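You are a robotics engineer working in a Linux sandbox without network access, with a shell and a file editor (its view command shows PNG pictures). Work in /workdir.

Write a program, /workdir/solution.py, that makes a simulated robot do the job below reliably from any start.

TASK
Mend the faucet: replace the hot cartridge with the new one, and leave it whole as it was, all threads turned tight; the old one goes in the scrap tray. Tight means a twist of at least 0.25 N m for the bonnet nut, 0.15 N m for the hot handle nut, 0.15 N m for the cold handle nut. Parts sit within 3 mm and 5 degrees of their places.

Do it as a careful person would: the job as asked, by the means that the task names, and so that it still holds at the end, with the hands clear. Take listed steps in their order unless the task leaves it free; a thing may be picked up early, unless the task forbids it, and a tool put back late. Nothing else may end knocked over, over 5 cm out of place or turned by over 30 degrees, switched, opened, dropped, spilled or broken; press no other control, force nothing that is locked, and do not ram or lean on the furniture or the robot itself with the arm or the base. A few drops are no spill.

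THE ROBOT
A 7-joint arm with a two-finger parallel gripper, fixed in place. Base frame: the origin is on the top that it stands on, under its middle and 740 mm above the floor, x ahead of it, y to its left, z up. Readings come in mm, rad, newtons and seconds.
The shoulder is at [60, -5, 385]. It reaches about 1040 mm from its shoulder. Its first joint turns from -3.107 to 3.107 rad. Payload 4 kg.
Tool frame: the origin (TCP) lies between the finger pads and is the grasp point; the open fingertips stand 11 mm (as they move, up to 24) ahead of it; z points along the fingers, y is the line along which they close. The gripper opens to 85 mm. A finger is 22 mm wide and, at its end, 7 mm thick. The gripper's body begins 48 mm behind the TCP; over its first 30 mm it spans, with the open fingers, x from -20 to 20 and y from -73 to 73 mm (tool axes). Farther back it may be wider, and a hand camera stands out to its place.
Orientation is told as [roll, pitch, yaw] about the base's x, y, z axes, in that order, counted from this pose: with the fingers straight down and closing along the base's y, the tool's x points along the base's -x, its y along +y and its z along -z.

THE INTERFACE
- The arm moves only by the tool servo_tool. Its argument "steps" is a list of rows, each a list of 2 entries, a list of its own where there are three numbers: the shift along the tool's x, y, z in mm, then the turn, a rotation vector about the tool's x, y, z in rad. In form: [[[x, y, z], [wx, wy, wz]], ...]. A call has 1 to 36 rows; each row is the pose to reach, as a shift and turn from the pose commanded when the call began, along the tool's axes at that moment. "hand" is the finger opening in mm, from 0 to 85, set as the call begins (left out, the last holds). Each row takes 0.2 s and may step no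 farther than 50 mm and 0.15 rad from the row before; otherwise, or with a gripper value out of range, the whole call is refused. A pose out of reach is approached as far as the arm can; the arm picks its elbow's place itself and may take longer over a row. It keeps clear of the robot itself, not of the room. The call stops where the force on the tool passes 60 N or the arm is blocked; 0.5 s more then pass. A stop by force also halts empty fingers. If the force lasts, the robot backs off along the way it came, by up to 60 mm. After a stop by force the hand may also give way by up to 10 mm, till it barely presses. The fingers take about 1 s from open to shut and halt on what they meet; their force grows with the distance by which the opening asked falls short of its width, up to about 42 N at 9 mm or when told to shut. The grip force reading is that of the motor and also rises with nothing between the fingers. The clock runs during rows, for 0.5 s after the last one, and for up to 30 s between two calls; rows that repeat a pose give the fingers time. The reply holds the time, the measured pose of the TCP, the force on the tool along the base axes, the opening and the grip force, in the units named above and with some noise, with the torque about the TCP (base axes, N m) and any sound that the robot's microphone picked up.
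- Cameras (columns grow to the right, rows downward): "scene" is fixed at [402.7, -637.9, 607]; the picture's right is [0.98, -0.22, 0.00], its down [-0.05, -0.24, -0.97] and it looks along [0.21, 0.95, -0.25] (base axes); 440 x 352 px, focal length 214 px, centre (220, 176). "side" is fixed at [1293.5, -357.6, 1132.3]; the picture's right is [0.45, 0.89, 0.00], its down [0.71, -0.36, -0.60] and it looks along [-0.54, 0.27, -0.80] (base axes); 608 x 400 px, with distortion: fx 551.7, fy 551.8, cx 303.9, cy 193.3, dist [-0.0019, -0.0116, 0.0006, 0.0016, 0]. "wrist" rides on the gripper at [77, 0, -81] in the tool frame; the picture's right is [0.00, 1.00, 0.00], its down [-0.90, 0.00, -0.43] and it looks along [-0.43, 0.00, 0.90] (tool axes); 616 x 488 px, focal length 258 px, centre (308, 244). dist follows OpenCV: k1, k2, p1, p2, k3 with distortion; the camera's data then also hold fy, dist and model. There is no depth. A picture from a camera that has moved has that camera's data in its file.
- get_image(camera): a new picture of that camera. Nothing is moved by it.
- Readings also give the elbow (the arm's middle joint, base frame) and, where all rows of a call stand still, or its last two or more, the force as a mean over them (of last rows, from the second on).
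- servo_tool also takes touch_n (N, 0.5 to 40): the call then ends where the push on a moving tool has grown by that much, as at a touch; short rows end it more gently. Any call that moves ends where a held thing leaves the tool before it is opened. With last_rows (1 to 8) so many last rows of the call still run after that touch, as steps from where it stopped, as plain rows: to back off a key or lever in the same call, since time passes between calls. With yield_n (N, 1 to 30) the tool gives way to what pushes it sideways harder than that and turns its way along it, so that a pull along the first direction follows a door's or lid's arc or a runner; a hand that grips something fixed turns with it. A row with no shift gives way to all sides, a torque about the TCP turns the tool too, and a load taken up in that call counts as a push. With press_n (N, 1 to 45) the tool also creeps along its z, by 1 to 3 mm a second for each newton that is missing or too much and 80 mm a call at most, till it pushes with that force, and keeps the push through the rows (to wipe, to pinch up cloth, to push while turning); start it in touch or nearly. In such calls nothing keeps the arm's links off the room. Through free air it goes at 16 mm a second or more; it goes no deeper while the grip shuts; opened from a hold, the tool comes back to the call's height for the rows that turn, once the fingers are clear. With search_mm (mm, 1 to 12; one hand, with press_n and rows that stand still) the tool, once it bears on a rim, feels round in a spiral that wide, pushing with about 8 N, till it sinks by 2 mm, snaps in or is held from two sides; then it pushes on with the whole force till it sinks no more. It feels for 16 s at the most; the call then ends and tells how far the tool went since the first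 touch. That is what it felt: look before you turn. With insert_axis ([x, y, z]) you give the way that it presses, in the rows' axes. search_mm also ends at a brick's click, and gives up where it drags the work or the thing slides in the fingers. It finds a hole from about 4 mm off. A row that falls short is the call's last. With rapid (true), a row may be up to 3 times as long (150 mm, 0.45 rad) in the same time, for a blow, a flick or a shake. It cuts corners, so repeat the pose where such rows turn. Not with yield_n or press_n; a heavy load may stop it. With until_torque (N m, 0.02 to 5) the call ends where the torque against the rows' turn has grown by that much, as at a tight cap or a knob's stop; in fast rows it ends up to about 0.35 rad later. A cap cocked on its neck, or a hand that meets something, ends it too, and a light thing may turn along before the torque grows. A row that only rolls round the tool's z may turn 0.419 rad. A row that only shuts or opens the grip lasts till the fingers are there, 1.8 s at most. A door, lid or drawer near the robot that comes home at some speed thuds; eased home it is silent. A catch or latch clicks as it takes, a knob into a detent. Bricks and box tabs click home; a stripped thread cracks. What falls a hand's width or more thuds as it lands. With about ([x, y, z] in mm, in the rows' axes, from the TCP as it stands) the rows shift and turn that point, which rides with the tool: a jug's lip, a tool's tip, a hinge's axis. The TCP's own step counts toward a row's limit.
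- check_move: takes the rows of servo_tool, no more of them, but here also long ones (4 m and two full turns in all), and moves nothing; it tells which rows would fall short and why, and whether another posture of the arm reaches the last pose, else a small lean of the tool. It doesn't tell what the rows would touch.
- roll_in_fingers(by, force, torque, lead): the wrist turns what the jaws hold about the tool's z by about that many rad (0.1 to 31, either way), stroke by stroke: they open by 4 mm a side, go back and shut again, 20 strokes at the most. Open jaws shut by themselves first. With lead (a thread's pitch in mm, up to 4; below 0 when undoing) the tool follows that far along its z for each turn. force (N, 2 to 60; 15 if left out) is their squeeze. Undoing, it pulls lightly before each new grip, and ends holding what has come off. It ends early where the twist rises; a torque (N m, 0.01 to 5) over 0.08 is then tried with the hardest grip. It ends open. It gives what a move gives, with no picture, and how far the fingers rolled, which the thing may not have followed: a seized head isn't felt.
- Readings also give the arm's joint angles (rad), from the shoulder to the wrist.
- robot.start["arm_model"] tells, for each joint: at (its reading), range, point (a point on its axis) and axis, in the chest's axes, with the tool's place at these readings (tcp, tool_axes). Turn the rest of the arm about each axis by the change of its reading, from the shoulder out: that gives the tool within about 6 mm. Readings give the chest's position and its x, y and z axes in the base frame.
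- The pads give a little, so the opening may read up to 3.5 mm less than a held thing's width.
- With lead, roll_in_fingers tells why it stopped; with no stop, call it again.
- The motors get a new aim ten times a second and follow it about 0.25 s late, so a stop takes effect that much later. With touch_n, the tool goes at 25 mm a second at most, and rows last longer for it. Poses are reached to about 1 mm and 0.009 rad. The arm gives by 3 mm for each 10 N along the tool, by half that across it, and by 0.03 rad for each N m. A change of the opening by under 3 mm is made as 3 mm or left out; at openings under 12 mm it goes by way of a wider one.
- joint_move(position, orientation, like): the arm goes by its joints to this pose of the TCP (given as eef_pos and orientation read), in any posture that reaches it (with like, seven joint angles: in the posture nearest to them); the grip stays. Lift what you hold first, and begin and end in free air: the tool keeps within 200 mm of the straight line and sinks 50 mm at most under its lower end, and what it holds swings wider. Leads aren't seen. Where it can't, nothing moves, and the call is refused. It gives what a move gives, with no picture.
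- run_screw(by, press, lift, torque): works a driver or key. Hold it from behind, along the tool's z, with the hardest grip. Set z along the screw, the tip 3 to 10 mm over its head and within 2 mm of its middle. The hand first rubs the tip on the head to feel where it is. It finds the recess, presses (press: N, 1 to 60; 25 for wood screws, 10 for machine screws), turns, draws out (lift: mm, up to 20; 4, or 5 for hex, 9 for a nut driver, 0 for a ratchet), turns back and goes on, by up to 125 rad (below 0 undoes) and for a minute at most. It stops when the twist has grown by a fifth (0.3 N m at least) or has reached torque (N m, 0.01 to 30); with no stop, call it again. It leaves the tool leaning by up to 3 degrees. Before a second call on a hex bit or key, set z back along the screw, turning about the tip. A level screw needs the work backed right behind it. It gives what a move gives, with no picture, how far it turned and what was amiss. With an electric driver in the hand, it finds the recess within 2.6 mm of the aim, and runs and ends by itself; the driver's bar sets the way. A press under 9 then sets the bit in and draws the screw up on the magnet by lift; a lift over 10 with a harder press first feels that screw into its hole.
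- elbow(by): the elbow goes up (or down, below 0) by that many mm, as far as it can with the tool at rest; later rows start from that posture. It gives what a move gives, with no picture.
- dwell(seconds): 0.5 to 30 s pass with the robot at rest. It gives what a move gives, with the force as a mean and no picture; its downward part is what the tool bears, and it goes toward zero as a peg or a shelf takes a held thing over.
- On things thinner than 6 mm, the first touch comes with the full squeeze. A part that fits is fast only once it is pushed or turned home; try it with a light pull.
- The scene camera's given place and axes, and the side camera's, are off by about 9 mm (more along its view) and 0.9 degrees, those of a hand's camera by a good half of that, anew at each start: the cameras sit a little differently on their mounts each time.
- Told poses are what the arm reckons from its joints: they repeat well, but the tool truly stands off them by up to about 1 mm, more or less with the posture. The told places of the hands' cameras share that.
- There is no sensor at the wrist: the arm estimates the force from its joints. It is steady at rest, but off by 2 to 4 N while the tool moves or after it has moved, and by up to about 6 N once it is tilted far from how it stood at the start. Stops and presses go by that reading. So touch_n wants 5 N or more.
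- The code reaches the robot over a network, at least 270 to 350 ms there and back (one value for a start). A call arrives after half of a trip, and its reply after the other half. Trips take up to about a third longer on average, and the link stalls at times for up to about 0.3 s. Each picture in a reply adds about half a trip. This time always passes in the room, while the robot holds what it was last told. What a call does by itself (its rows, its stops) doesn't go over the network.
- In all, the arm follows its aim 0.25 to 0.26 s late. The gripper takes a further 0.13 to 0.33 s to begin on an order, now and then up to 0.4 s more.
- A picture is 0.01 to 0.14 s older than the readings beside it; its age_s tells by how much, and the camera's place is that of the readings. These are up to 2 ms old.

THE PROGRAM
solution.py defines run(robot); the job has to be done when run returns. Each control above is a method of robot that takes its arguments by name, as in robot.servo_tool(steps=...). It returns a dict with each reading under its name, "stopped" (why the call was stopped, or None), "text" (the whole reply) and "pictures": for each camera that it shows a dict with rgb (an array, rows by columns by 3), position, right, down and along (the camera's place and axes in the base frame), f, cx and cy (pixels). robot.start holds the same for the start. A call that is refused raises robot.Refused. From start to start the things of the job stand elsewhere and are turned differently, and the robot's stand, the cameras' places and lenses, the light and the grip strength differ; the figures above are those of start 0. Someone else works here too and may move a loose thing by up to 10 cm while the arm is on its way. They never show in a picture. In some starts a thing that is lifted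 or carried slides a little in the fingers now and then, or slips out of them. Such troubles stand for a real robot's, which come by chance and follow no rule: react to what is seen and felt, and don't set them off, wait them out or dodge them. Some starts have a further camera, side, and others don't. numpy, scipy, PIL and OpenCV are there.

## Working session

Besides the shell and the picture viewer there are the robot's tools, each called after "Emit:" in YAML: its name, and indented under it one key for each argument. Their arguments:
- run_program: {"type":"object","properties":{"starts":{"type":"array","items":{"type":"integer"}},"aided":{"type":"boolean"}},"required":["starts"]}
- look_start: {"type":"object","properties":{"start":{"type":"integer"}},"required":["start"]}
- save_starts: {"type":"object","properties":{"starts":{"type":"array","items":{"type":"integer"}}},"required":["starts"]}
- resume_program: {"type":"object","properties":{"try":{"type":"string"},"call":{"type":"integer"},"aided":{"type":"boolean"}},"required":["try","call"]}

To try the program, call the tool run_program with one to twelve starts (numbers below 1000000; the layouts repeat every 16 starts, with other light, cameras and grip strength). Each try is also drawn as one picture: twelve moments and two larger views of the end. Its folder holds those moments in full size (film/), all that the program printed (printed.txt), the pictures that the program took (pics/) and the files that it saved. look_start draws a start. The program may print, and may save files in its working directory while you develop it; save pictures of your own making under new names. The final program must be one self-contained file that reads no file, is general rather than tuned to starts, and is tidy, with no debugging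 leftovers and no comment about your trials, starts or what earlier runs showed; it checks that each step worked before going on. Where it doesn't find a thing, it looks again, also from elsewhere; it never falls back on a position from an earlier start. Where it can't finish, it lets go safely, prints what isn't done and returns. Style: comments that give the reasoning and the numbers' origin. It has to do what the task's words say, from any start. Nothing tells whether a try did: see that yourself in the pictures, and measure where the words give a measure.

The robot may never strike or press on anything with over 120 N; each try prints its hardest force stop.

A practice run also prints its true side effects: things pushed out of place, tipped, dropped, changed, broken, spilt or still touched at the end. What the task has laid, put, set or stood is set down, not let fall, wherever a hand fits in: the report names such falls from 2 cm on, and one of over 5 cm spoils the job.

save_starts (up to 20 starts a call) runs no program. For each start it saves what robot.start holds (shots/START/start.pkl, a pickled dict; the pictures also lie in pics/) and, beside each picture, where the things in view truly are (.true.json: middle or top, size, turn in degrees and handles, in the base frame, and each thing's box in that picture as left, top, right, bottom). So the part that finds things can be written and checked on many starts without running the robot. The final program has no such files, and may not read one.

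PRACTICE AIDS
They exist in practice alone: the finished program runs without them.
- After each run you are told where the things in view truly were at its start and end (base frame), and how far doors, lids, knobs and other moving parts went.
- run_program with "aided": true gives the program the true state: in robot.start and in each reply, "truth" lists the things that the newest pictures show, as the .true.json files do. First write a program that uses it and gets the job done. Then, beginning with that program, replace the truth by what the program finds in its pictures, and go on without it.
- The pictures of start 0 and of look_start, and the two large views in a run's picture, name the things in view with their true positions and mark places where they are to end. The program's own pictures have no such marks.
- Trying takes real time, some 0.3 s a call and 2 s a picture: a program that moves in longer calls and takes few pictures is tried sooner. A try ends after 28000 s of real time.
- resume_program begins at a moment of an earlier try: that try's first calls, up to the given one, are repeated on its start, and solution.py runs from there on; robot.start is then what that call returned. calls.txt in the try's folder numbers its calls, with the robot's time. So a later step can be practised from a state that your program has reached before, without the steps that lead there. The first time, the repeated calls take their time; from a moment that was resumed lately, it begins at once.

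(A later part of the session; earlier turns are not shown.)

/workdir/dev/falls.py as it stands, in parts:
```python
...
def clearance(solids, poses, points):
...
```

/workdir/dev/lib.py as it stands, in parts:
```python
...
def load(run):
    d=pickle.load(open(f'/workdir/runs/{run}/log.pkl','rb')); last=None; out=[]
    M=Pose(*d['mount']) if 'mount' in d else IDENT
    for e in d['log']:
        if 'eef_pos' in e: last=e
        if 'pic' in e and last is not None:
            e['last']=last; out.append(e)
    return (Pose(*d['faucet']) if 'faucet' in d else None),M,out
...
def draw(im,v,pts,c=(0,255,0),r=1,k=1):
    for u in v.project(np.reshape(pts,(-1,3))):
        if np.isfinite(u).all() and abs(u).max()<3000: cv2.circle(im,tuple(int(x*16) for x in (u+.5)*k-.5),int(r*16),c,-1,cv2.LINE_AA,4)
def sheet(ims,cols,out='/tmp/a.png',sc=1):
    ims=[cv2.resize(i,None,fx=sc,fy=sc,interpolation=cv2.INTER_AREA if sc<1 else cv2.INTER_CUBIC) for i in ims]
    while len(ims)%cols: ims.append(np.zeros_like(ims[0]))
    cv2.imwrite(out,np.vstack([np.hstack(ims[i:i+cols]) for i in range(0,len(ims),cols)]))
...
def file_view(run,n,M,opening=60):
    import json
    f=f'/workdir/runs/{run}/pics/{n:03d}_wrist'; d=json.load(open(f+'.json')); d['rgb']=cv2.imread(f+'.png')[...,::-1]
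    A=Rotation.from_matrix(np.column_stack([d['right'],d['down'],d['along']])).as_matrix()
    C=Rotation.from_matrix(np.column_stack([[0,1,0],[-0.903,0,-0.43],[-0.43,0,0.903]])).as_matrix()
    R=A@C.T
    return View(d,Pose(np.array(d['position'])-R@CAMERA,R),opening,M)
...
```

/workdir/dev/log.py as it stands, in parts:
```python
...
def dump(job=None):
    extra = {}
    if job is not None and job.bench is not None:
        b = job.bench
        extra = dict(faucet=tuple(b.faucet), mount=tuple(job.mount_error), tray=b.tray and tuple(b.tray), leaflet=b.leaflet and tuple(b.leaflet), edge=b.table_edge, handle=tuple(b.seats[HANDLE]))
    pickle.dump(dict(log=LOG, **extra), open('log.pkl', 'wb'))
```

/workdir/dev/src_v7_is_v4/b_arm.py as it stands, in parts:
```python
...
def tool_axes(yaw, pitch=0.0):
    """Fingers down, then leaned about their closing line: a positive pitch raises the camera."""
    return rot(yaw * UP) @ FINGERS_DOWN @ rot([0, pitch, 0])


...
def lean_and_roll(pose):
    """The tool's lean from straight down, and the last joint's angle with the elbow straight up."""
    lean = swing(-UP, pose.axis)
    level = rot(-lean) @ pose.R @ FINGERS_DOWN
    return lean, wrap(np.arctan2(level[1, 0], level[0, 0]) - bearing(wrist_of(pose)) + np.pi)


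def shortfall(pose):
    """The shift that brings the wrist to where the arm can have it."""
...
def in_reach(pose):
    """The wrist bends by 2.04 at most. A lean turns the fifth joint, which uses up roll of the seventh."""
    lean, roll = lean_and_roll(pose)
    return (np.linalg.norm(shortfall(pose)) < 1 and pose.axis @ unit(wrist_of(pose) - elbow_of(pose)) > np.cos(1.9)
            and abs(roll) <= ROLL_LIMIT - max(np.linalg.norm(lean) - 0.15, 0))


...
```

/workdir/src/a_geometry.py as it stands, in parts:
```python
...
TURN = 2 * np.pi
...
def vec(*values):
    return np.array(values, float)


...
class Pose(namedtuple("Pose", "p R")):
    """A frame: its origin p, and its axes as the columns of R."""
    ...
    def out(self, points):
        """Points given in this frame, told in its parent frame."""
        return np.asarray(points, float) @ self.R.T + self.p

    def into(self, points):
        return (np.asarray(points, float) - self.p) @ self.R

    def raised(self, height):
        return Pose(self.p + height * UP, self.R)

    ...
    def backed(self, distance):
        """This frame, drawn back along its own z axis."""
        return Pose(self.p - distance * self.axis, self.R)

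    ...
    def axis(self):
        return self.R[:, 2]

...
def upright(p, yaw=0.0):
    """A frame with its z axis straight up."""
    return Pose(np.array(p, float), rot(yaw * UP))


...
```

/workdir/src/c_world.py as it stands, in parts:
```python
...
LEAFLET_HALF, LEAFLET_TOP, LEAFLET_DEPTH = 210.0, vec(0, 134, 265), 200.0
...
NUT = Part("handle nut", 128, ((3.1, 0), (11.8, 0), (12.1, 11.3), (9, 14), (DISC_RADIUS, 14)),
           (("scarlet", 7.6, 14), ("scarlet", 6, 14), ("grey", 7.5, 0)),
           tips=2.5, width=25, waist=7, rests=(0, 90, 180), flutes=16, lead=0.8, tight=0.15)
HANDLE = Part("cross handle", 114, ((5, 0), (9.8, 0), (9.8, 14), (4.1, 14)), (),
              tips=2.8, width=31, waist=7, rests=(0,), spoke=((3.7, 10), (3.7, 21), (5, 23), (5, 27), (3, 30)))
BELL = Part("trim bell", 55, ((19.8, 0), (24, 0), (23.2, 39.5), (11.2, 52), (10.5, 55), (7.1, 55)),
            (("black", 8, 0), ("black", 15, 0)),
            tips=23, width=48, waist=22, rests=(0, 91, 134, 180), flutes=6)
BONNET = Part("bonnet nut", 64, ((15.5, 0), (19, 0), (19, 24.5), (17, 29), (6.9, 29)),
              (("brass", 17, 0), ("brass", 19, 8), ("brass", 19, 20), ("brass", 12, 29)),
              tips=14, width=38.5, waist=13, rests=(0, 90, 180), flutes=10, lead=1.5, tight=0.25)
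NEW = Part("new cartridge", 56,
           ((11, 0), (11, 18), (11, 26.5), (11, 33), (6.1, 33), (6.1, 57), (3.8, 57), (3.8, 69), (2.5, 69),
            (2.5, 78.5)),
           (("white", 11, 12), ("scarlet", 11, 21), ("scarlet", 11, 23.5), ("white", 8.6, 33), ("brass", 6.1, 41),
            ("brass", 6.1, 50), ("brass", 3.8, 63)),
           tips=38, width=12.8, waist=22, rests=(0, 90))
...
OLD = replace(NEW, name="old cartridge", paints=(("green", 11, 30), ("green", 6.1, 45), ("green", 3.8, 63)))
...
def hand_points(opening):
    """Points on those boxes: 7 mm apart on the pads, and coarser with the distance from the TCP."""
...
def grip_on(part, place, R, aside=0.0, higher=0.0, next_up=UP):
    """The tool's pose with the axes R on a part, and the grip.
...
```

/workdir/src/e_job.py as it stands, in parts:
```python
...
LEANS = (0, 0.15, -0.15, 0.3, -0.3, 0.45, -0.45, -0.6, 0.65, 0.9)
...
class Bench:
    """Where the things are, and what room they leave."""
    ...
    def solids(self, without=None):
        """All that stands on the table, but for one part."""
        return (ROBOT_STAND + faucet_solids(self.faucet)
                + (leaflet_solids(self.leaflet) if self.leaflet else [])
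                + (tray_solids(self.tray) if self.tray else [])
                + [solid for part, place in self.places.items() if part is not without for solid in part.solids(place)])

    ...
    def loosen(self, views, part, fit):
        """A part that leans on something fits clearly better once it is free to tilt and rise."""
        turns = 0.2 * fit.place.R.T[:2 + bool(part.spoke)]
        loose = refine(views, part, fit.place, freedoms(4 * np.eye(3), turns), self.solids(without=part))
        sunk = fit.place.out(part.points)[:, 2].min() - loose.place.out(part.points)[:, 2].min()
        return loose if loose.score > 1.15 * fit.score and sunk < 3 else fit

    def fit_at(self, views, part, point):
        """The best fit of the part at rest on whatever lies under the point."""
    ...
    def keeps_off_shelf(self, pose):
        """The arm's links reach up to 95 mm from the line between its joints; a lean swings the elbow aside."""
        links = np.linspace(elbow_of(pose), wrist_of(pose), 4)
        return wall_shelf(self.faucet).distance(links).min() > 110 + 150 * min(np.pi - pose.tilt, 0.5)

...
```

View /tmp/s.png

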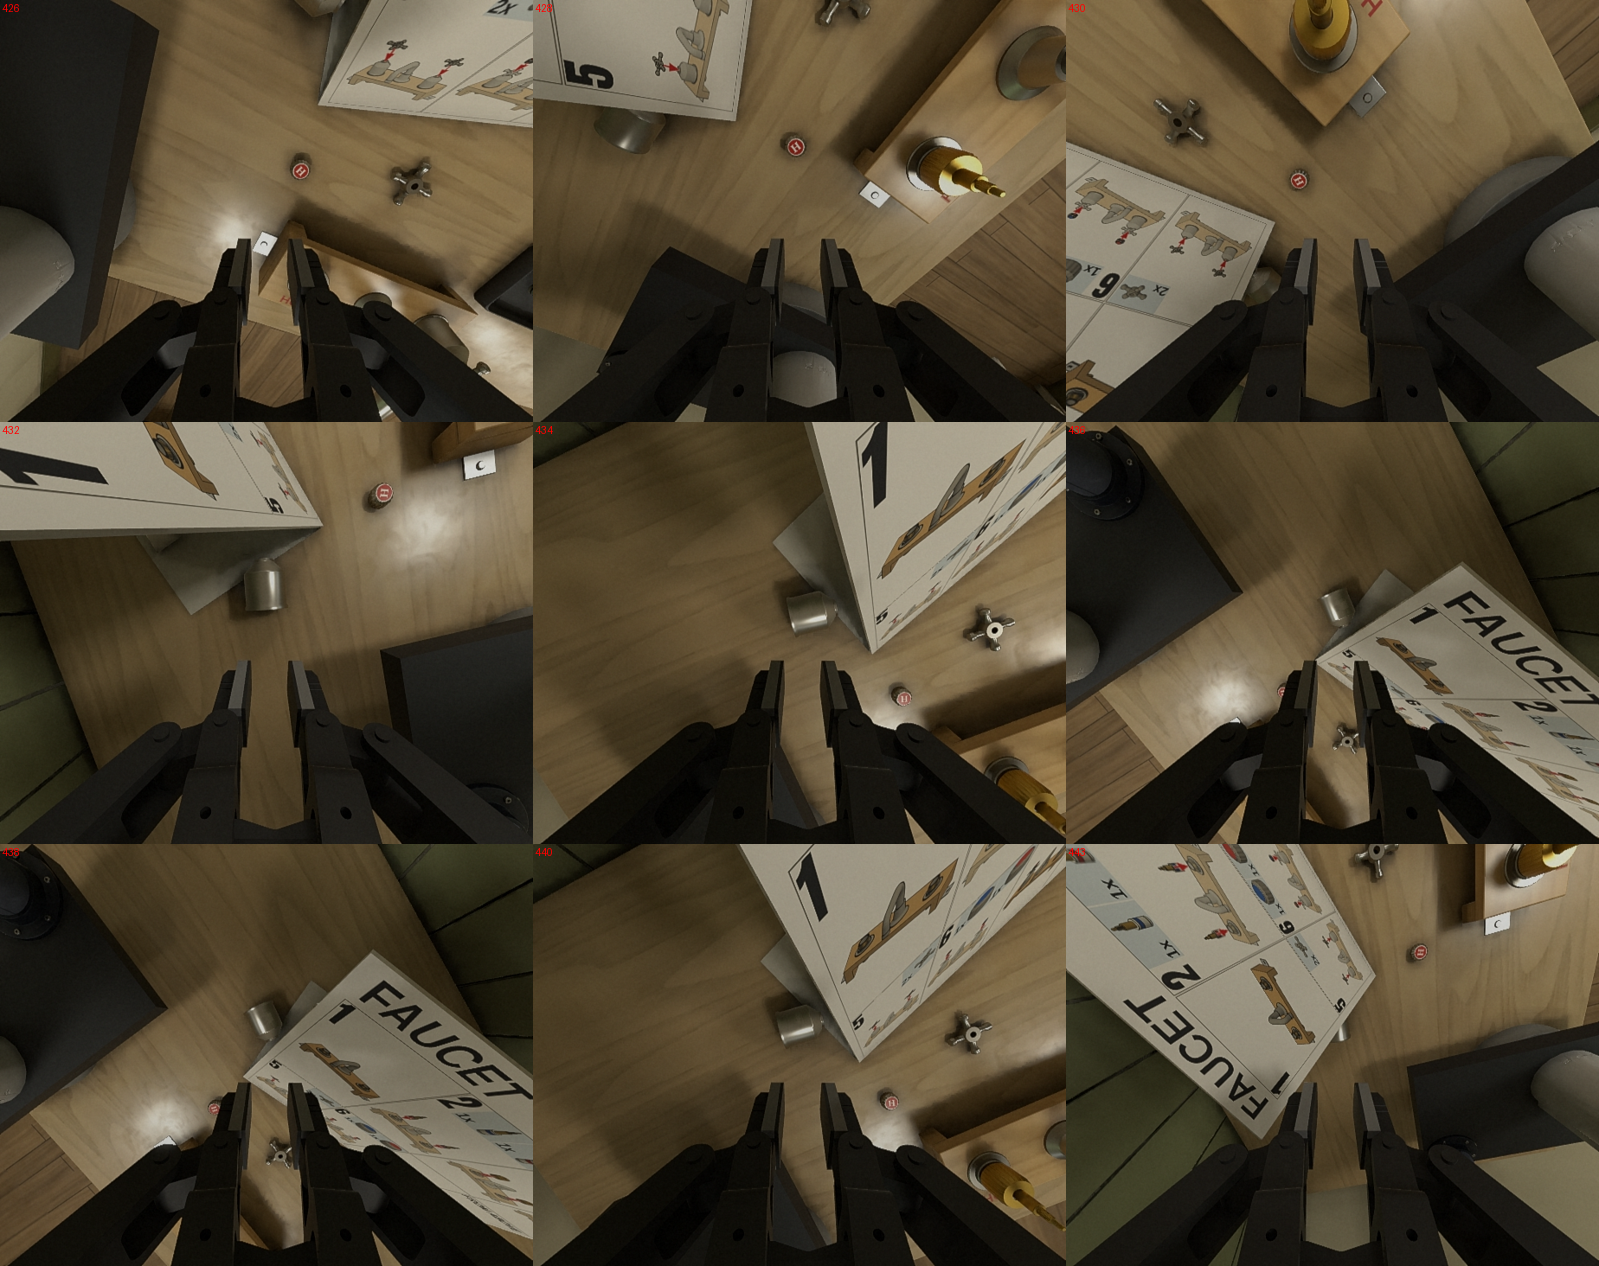

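```bash
cd /workdir && cat > /tmp/h6022.py <<'EOF'
exec(open('/workdir/dev/lib.py').read())
run='059_start6022'
M,F,e,l,t=pickle.load(open('/tmp/b6022.pkl','rb')); M=Pose(*M); F=Pose(*F)
b=Bench(F); b.table_edge=e; b.leaflet=Pose(*l); b.tray=Pose(*t)
b.places={HANDLE:upright([415,200,0]),NUT:upright([279,158,0]),OLD:upright([717,148,4]),NEW:b.seats[NEW],BONNET:b.seats[BONNET]}
EOF
cat > /tmp/t2.py <<'EOF'
exec(open('/tmp/h6022.py').read())
views=[file_view(run,n,M,20) for n in (438,440,443)]
fit=b.fit_at(views,BELL,vec(211,311,23)); fit=b.loosen(views,BELL,fit); P=fit.place
print(fit[1:],P.out(BELL.middle),P.axis,np.degrees(P.tilt)); pickle.dump(tuple(P),open('/tmp/p6022.pkl','wb'))
print('in leaflet frame',b.leaflet.into(P.out(BELL.middle)),b.leaflet.R.T@P.axis)
b.places[BELL]=P
S=b.solids(BELL); names=['stand']*4+['faucet']*13+['sheet','behind']
for lean in LEANS+(-0.55,1.02):
  for k in range(4):
    yaw=np.arctan2(*P.axis[1::-1])+k*TURN/4
    pose,grip=grip_on(BELL,P,tool_axes(yaw,lean)); grip=grip._replace(spare=5)
    hover=pose.backed(grip.way_in); way=[pose,pose.backed(grip.way_in/2),hover,hover.raised(30),hover.raised(70)]
    c=[clearance([s],way,hand_points(grip.opening)) for s in S]
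    print(lean,k,'reach',in_reach(pose),round(np.linalg.norm(shortfall(pose))),round(lean_and_roll(pose)[1],2),'shelf',b.keeps_off_shelf(pose.raised(100)),[( (names+['part']*99)[i],round(x)) for i,x in enumerate(c) if x<5])
EOF
python3 /tmp/t2.py; cat dev/mc.py; cat dev/falls.py; cat dev/near.py
```

```text
(np.float64(171.21693788480138), np.float64(0.3695364611467755), np.float64(0.8228868167261523)) [210.94375    314.2625      23.51640351] [ 0.98761866 -0.15589993 -0.01745241] 91.0
in leaflet frame [-229.18411591   96.7295219    23.51640351] [ 0.87611736 -0.48178189 -0.01745241]
0 0 reach True 0 1.85 shelf True [('sheet', -30), ('behind', -25)]
0 1 reach False 0 -2.85 shelf True [('sheet', -30), ('behind', -32)]
0 2 reach True 0 -1.29 shelf True [('sheet', -30), ('behind', -25)]
0 3 reach True 0 0.29 shelf True [('sheet', -30), ('behind', -32)]
0.15 0 reach True 0 1.98 shelf True [('sheet', -30), ('behind', -31)]
0.15 1 reach False 0 -2.89 shelf True [('sheet', -30), ('behind', -36)]
0.15 2 reach True 0 -1.43 shelf True [('sheet', -30), ('behind', -18)]
0.15 3 reach True 0 0.34 shelf True [('sheet', -30), ('behind', -26)]
-0.15 0 reach True 0 1.71 shelf True [('sheet', -28), ('behind', -18)]
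-0.15 1 reach False 0 -2.8 shelf True [('sheet', -30), ('behind', -26)]
-0.15 2 reach True 0 -1.17 shelf True [('sheet', -30), ('behind', -31)]
-0.15 3 reach True 0 0.26 shelf True [('sheet', -30), ('behind', -36)]
0.3 0 reach True 0 2.09 shelf True [('sheet', -30), ('behind', -39)]
0.3 1 reach False 0 -2.91 shelf True [('sheet', -30), ('behind', -42)]
0.3 2 reach True 0 -1.57 shelf True [('sheet', -26), ('behind', -12)]
0.3 3 reach True 0 0.4 shelf True [('sheet', -30), ('behind', -22)]
-0.3 0 reach True 0 1.57 shelf True [('sheet', -12), ('behind', -12)]
-0.3 1 reach False 0 -2.74 shelf True [('sheet', -30), ('behind', -22)]
-0.3 2 reach True 0 -1.05 shelf True [('sheet', -30), ('behind', -39)]
-0.3 3 reach True 0 0.23 shelf True [('sheet', -30), ('behind', -42)]
0.45 0 reach True 0 2.19 shelf True [('sheet', -30), ('behind', -46)]
0.45 1 reach False 0 -2.93 shelf False [('sheet', -30), ('behind', -48)]
0.45 2 reach True 0 -1.71 shelf False [('sheet', -23), ('behind', -7)]
0.45 3 reach False 11 0.49 shelf True [('sheet', -29), ('behind', -22)]
-0.45 0 reach True 0 1.43 shelf False [('behind', -7)]
-0.45 1 reach False 11 -2.65 shelf True [('sheet', -29), ('behind', -22)]
-0.45 2 reach True 0 -0.96 shelf True [('sheet', -30), ('behind', -46)]
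-0.45 3 reach True 0 0.21 shelf False [('sheet', -30), ('behind', -48)]
-0.6 0 reach True 0 1.31 shelf False [('behind', -4)]
-0.6 1 reach False 37 -2.54 shelf True [('sheet', -28), ('behind', -22)]
-0.6 2 reach True 0 -0.88 shelf True [('sheet', -30), ('behind', -52)]
-0.6 3 reach True 0 0.19 shelf False [('sheet', -30), ('behind', -54)]
0.65 0 reach False 0 2.29 shelf True [('sheet', -30), ('behind', -54)]
0.65 1 reach False 0 -2.95 shelf False [('sheet', -30), ('behind', -56)]
0.65 2 reach True 0 -1.87 shelf False [('sheet', -18), ('behind', -4)]
0.65 3 reach False 43 0.65 shelf True [('sheet', -27), ('behind', -22)]
0.9 0 reach False 0 2.38 shelf True [('sheet', -30), ('behind', -60)]
0.9 1 reach False 0 -2.97 shelf True [('sheet', -30), ('behind', -59)]
0.9 2 reach False 0 -2.02 shelf False [('behind', -3)]
0.9 3 reach False 36 0.94 shelf True [('stand', 5), ('sheet', -22), ('behind', -21)]
-0.55 0 reach True 0 1.35 shelf False [('behind', -4)]
-0.55 1 reach False 30 -2.58 shelf True [('sheet', -29), ('behind', -22)]
-0.55 2 reach True 0 -0.9 shelf True [('sheet', -30), ('behind', -51)]
-0.55 3 reach True 0 0.2 shelf False [('sheet', -30), ('behind', -52)]
1.02 0 reach False 0 2.41 shelf True [('sheet', -30), ('behind', -58)]
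1.02 1 reach False 0 -2.98 shelf True [('sheet', -30), ('behind', -60)]
1.02 2 reach False 0 -2.07 shelf False [('behind', -2)]
1.02 3 reach False 15 1.09 shelf True [('stand', 3), ('sheet', -20), ('behind', -21)]
exec(open('/workdir/dev/lib.py').read()); _c=clearance
exec(open('/workdir/dev/falls.py').read()); clearance=_c
import time,collections
def recover(b,part,place):
    keep=dict(b.places); b.places={}
    try:
        for it in range(4):
            b.places[part]=place
            if any(b.plans(part,place)): return True
            w=next(b.ways_to_rake(part,place),None)
            if w is None: return False
            place=place.shifted(w[2])
        return False
    finally: b.places=keep
if __name__=='__main__':
    B=benches()
    for L in map(int,sys.argv[1:]):
        b=B[L]; b.places={}; S=b.solids(); xs=np.arange(-380,500,20); ys=np.arange(-150,400,20); M=np.zeros((len(ys),len(xs)),int)
        for i,y in enumerate(ys):
            for j,x in enumerate(xs):
                pl=upright(b.faucet.out([x,y,0]))
                if clearance(S,[pl],NUT.points)<0: M[i,j]=2
                elif b.leaflet.into(pl.p)[1]>0 and abs(b.leaflet.into(pl.p)[0])<210: M[i,j]=2
                elif (abs(y)<47 and -48<x<250) or stretch(pl.p)>900: M[i,j]=1
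                else: M[i,j]=not recover(b,NUT,pl)
        pickle.dump((xs,ys,M),open(f'/tmp/map{L}.pkl','wb'))
        print('layout',L); print('\n'.join(''.join('.X#'[v] for v in row) for row in M[::-1]),flush=True)
RUNS=['030_start48','030_start49','029_start2','030_start51','028_start4','030_start53','030_start54','030_start55','030_start56','022_start9','022_start10','025_start11','029_start12','028_start13','030_start62','030_start63']
def benches():
    if os.path.exists('/tmp/benches.pkl'): data=pickle.load(open('/tmp/benches.pkl','rb'))
    else:
        data=[]
        for r in RUNS:
            d=pickle.load(open(f'/workdir/runs/{r}/log.pkl','rb'))
            pl=next(e['places'] for e in d['log'] if e.get('places') and len(e['places'])==6 and e['places']['bonnet nut'][0][2]<30)
            d.pop('log'); d['places']=pl; data.append(d)
        pickle.dump(data,open('/tmp/benches.pkl','wb'))
    out=[]
    for d in data:
        b=Bench(Pose(*d['faucet'])); b.tray=Pose(*d['tray']); b.leaflet=d['leaflet'] and Pose(*d['leaflet']); b.table_edge=d['edge']
        b.places={PARTS[k]:Pose(*v) for k,v in d['places'].items()}; out.append(b)
    return out
def fall(b,part,rng):
    solids=b.solids(without=part)
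    while True:
        goal=b.faucet.into(b.places[part].p); p=b.faucet.out(goal*rng.uniform(0.3,1)*[1,1,0]+[*rng.normal(0,25,2),0])
        tilt=rng.choice([0,90,90,180] if part in (NUT,BELL,BONNET) else [0] if part is HANDLE else [90])
        a=rng.uniform(0,TURN); way=vec(np.cos(a),np.sin(a),0)
        R=rot((a+np.pi/2+rng.normal(0,0.5)+np.pi*rng.integers(2))*UP)@rot([0,np.radians(tilt),0])
        place=part.resting(R,p)
        if clearance(solids,[place],part.points)<1 or deck_board(b.faucet).distance(p+45*UP)<0: continue
        for _ in range(int(rng.exponential(120 if tilt==90 else 35)/2)):
            nxt=place.shifted(2*way)
            if clearance(solids,[nxt],part.points)<0.5:
                for _ in range(int(rng.exponential(4))):
                    place=place.shifted(-2*way)
                break
            place=nxt
        if b.faucet.into(place.out(part.middle))[1]<b.table_edge: return None
        return place
def clearance(solids, poses, points):
    cloud = np.vstack([pose.out(points) for pose in poses])
    c=np.array([s.pose.out([0,0,s.height/2]) for s in solids]); r=np.array([np.hypot(np.hypot(*s.half)+s.radius,s.height/2) for s in solids])
    lb=np.sqrt(np.maximum(((cloud**2).sum(1)[:,None]-2*cloud@c.T).min(0)+(c**2).sum(1),0))-r
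    best=np.inf
    for i in np.argsort(lb):
        if lb[i]>=min(best,40): return min(best,lb[i])
        best=min(best,solids[i].distance(cloud).min())
    return best
def nearest(b,part,place):
    groups=dict(stand=[ROBOT_STAND],faucet=faucet_solids(b.faucet),tray=tray_solids(b.tray),parts=[s for p,x in b.places.items() if p is not part and p is not OLD for s in p.solids(x)])
    if b.leaflet: groups['leaflet']=leaflet_solids(b.leaflet)
    body=place.out(part.points)
    d={k:min(s.distance(np.vstack([body,body*[1,1,0]+42*UP])).min() for s in v) for k,v in groups.items()}
    return '+'.join(k for k in sorted(d,key=d.get) if d[k]<max(min(d.values())+0.1,15))
exec(open('/workdir/dev/lib.py').read())
import time,collections
b=Bench(upright([600,0,0])); b.table_edge=-400; b.tray=upright([900,200,0]); b.places={}
def recover(part,place):
    for it in range(6):
        b.places={part:place}
        if any(b.plans(part,place)): return it
        w=next(b.ways_to_rake(part,place),None)
        if w is None: return -1
        place=place.shifted(w[2])
    return -1
rng=np.random.default_rng(int(sys.argv[2]) if len(sys.argv)>2 else 0); N=int(sys.argv[1])
bins=[0,150,180]
for part,tilt in ((NUT,0),(NUT,90),(NUT,180),(HANDLE,0),(BELL,0),(BELL,91),(BONNET,0),(BONNET,90),(BONNET,180),(NEW,90)):
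    row=[]
    for lo,hi in zip(bins,bins[1:]):
        res=[]
        while len(res)<N:
            p=vec(rng.uniform(max(lo,110),hi),rng.uniform(-130,150),0)
            yaw=np.pi/2+rng.normal(0,0.6)+np.pi*rng.integers(2)
            place=part.resting(rot(yaw*UP)@rot([0,np.radians(tilt),0]),p)
            if clearance(ROBOT_STAND,[place],part.points)<0: continue
            res.append(recover(part,place))
        res=np.array(res); row.append(f'{(res==0).sum():2d}+{(res>0).sum():2d}')
    print(f'{part.name:14s}{tilt:4d}  ',' | '.join(row),flush=True)
```

```bash
cd /workdir; python3 - <<'EOF'
import json,glob
for f in sorted(glob.glob('/workdir/shots/*/pics/*.true.json'))[:60]:
    d=json.load(open(f))
    L=d if isinstance(d,list) else d.get('things',d)
    for t in L:
        if t['name']=='leaflet': print(f.split('/')[3],f.split('/')[-1],{k:v for k,v in t.items() if k not in('box','name')})
EOF
```

```text
1 000_scene.true.json {'centre': [468.0, 242.0, 133.0], 'size': [420.0, 193.0, 265.0], 'yaw': 18.0, 'tilt': 0, 'foot_top_z': [0.0, 265.0]}
1 000_side.true.json {'centre': [468.0, 242.0, 133.0], 'size': [420.0, 193.0, 265.0], 'yaw': 18.0, 'tilt': 0, 'foot_top_z': [0.0, 265.0]}
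1 000_wrist.true.json {'centre': [468.0, 242.0, 133.0], 'size': [420.0, 193.0, 265.0], 'yaw': 18.0, 'tilt': 0, 'foot_top_z': [0.0, 265.0]}
10 000_scene.true.json {'centre': [323.0, 346.0, 133.0], 'size': [420.0, 193.0, 265.0], 'yaw': -2.0, 'tilt': 0, 'foot_top_z': [0.0, 265.0]}
10 000_side.true.json {'centre': [323.0, 346.0, 133.0], 'size': [420.0, 193.0, 265.0], 'yaw': -2.0, 'tilt': 0, 'foot_top_z': [0.0, 265.0]}
10 000_wrist.true.json {'centre': [323.0, 346.0, 133.0], 'size': [420.0, 193.0, 265.0], 'yaw': -2.0, 'tilt': 0, 'foot_top_z': [0.0, 265.0]}
13 000_scene.true.json {'centre': [457.0, 281.0, 133.0], 'size': [420.0, 193.0, 265.0], 'yaw': 6.0, 'tilt': 0, 'foot_top_z': [0.0, 265.0]}
13 000_side.true.json {'centre': [457.0, 281.0, 133.0], 'size': [420.0, 193.0, 265.0], 'yaw': 6.0, 'tilt': 0, 'foot_top_z': [0.0, 265.0]}
13 000_wrist.true.json {'centre': [457.0, 281.0, 133.0], 'size': [420.0, 193.0, 265.0], 'yaw': 6.0, 'tilt': 0, 'foot_top_z': [0.0, 265.0]}
14 000_scene.true.json {'centre': [439.0, 260.0, 133.0], 'size': [420.0, 193.0, 265.0], 'yaw': -19.0, 'tilt': 0, 'foot_top_z': [0.0, 265.0]}
14 000_side.true.json {'centre': [439.0, 260.0, 133.0], 'size': [420.0, 193.0, 265.0], 'yaw': -19.0, 'tilt': 0, 'foot_top_z': [0.0, 265.0]}
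14 000_wrist.true.json {'centre': [439.0, 260.0, 133.0], 'size': [420.0, 193.0, 265.0], 'yaw': -19.0, 'tilt': 0, 'foot_top_z': [0.0, 265.0]}
15 000_scene.true.json {'centre': [416.0, 238.0, 133.0], 'size': [420.0, 193.0, 265.0], 'yaw': 8.0, 'tilt': 0, 'foot_top_z': [0.0, 265.0]}
15 000_side.true.json {'centre': [416.0, 238.0, 133.0], 'size': [420.0, 193.0, 265.0], 'yaw': 8.0, 'tilt': 0, 'foot_top_z': [0.0, 265.0]}
15 000_wrist.true.json {'centre': [416.0, 238.0, 133.0], 'size': [420.0, 193.0, 265.0], 'yaw': 8.0, 'tilt': 0, 'foot_top_z': [0.0, 265.0]}
7 000_scene.true.json {'centre': [360.0, 119.0, 133.0], 'size': [420.0, 193.0, 265.0], 'yaw': 14.0, 'tilt': 0, 'foot_top_z': [0.0, 265.0]}
7 000_side.true.json {'centre': [360.0, 119.0, 133.0], 'size': [420.0, 193.0, 265.0], 'yaw': 14.0, 'tilt': 0, 'foot_top_z': [0.0, 265.0]}
7 000_wrist.true.json {'centre': [360.0, 119.0, 133.0], 'size': [420.0, 193.0, 265.0], 'yaw': 14.0, 'tilt': 0, 'foot_top_z': [0.0, 265.0]}
8 000_scene.true.json {'centre': [402.0, 317.0, 133.0], 'size': [420.0, 193.0, 265.0], 'yaw': 14.0, 'tilt': 0, 'foot_top_z': [0.0, 265.0]}
8 000_side.true.json {'centre': [402.0, 317.0, 133.0], 'size': [420.0, 193.0, 265.0], 'yaw': 14.0, 'tilt': 0, 'foot_top_z': [0.0, 265.0]}
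8 000_wrist.true.json {'centre': [402.0, 317.0, 133.0], 'size': [420.0, 193.0, 265.0], 'yaw': 14.0, 'tilt': 0, 'foot_top_z': [0.0, 265.0]}
9 000_scene.true.json {'centre': [277.0, 392.0, 133.0], 'size': [420.0, 193.0, 265.0], 'yaw': 45.0, 'tilt': 0, 'foot_top_z': [0.0, 265.0]}
9 000_side.true.json {'centre': [277.0, 392.0, 133.0], 'size': [420.0, 193.0, 265.0], 'yaw': 45.0, 'tilt': 0, 'foot_top_z': [0.0, 265.0]}
9 000_wrist.true.json {'centre': [277.0, 392.0, 133.0], 'size': [420.0, 193.0, 265.0], 'yaw': 45.0, 'tilt': 0, 'foot_top_z': [0.0, 265.0]}
```

```bash
cd /workdir && cat > /tmp/t3.py <<'EOF'
exec(open('/tmp/h6022.py').read())
ims=[]
for n in (426,432,434,436):
    v=file_view(run,n,M,20); im=bgr(v); im=(255*(im/255.)**0.55).astype(np.uint8); k=1.5
    im=cv2.resize(im,None,fx=k,fy=k,interpolation=cv2.INTER_CUBIC)
    L=b.leaflet
    draw(im,v,L.out([[-210,y,0] for y in range(0,201,20)]),(0,255,0),1.5,k)
    draw(im,v,L.out([vec(-210,0,0)+s*LEAFLET_TOP for s in np.linspace(0,1,11)]),(0,0,255),1.5,k)
    draw(im,v,L.out([[x,160,0] for x in range(-210,-60,20)]),(255,0,0),1.5,k)
    ims.append(im)
sheet(ims,2,'/tmp/a.png')
EOF
python3 /tmp/t3.py
```

```text
(no output)
```

View /tmp/a.png

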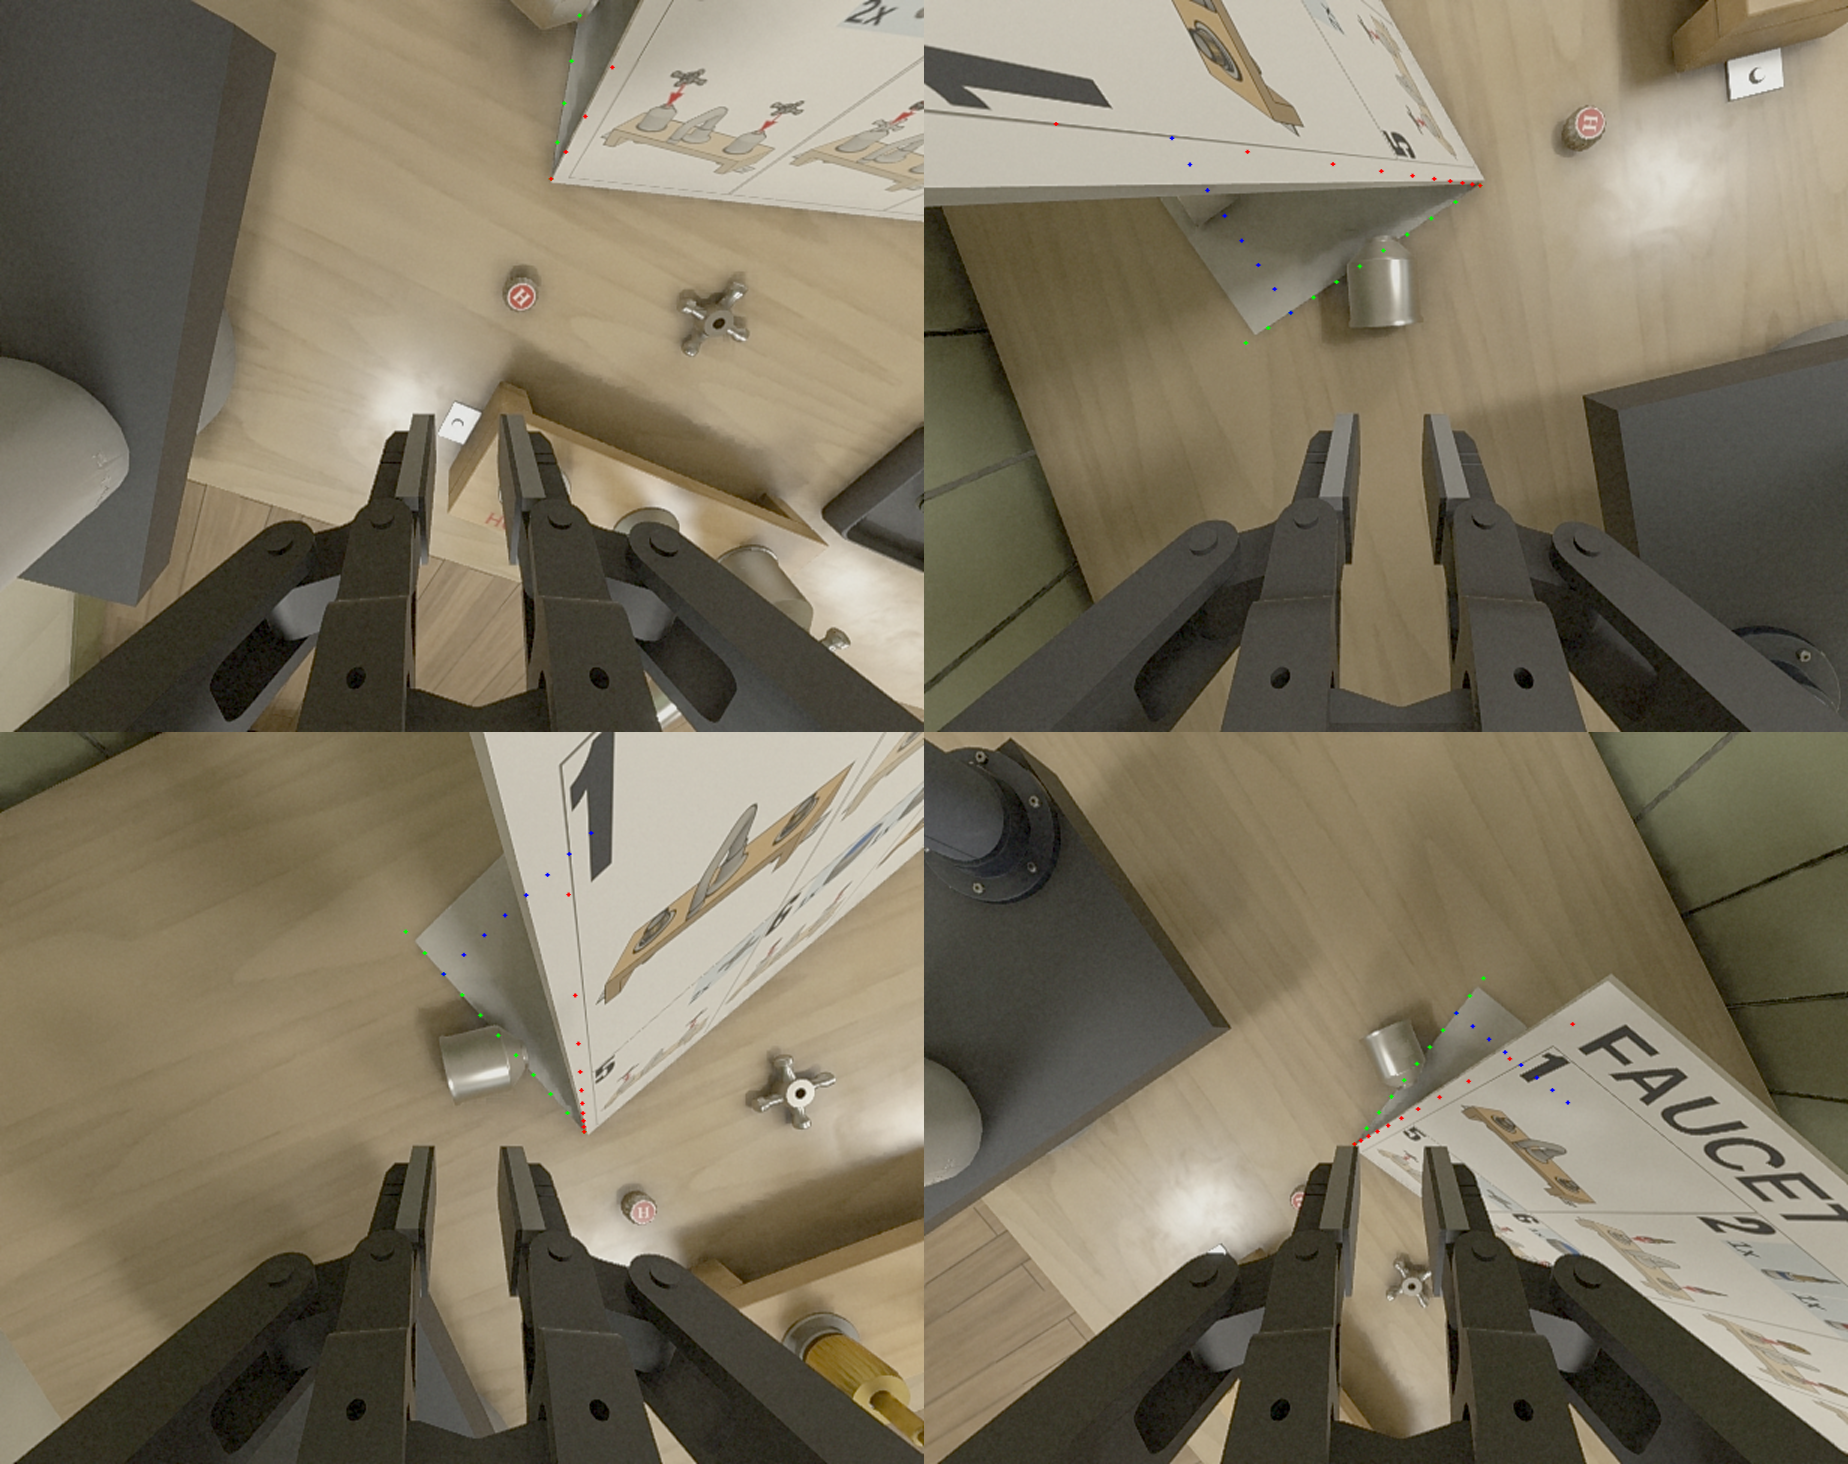

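```bash
cd /workdir && cat > /tmp/t3.py <<'EOF'
exec(open('/tmp/h6022.py').read())
ims=[]
for n in (436,438,443,432):
    v=file_view(run,n,M,20); im=bgr(v); im=(255*(im/255.)**0.55).astype(np.uint8); k=1.5
    im=cv2.resize(im,None,fx=k,fy=k,interpolation=cv2.INTER_CUBIC)
    L=b.leaflet
    for ty,c in ((134,(0,0,255)),(160,(0,255,0)),(186,(255,0,0))):
        draw(im,v,L.out([vec(-210,0,0)+s*vec(0,ty,265) for s in np.linspace(0,1,11)]),c,2,k)
    ims.append(im)
sheet(ims,2,'/tmp/a.png')
EOF
python3 /tmp/t3.py
```

```text
(no output)
```

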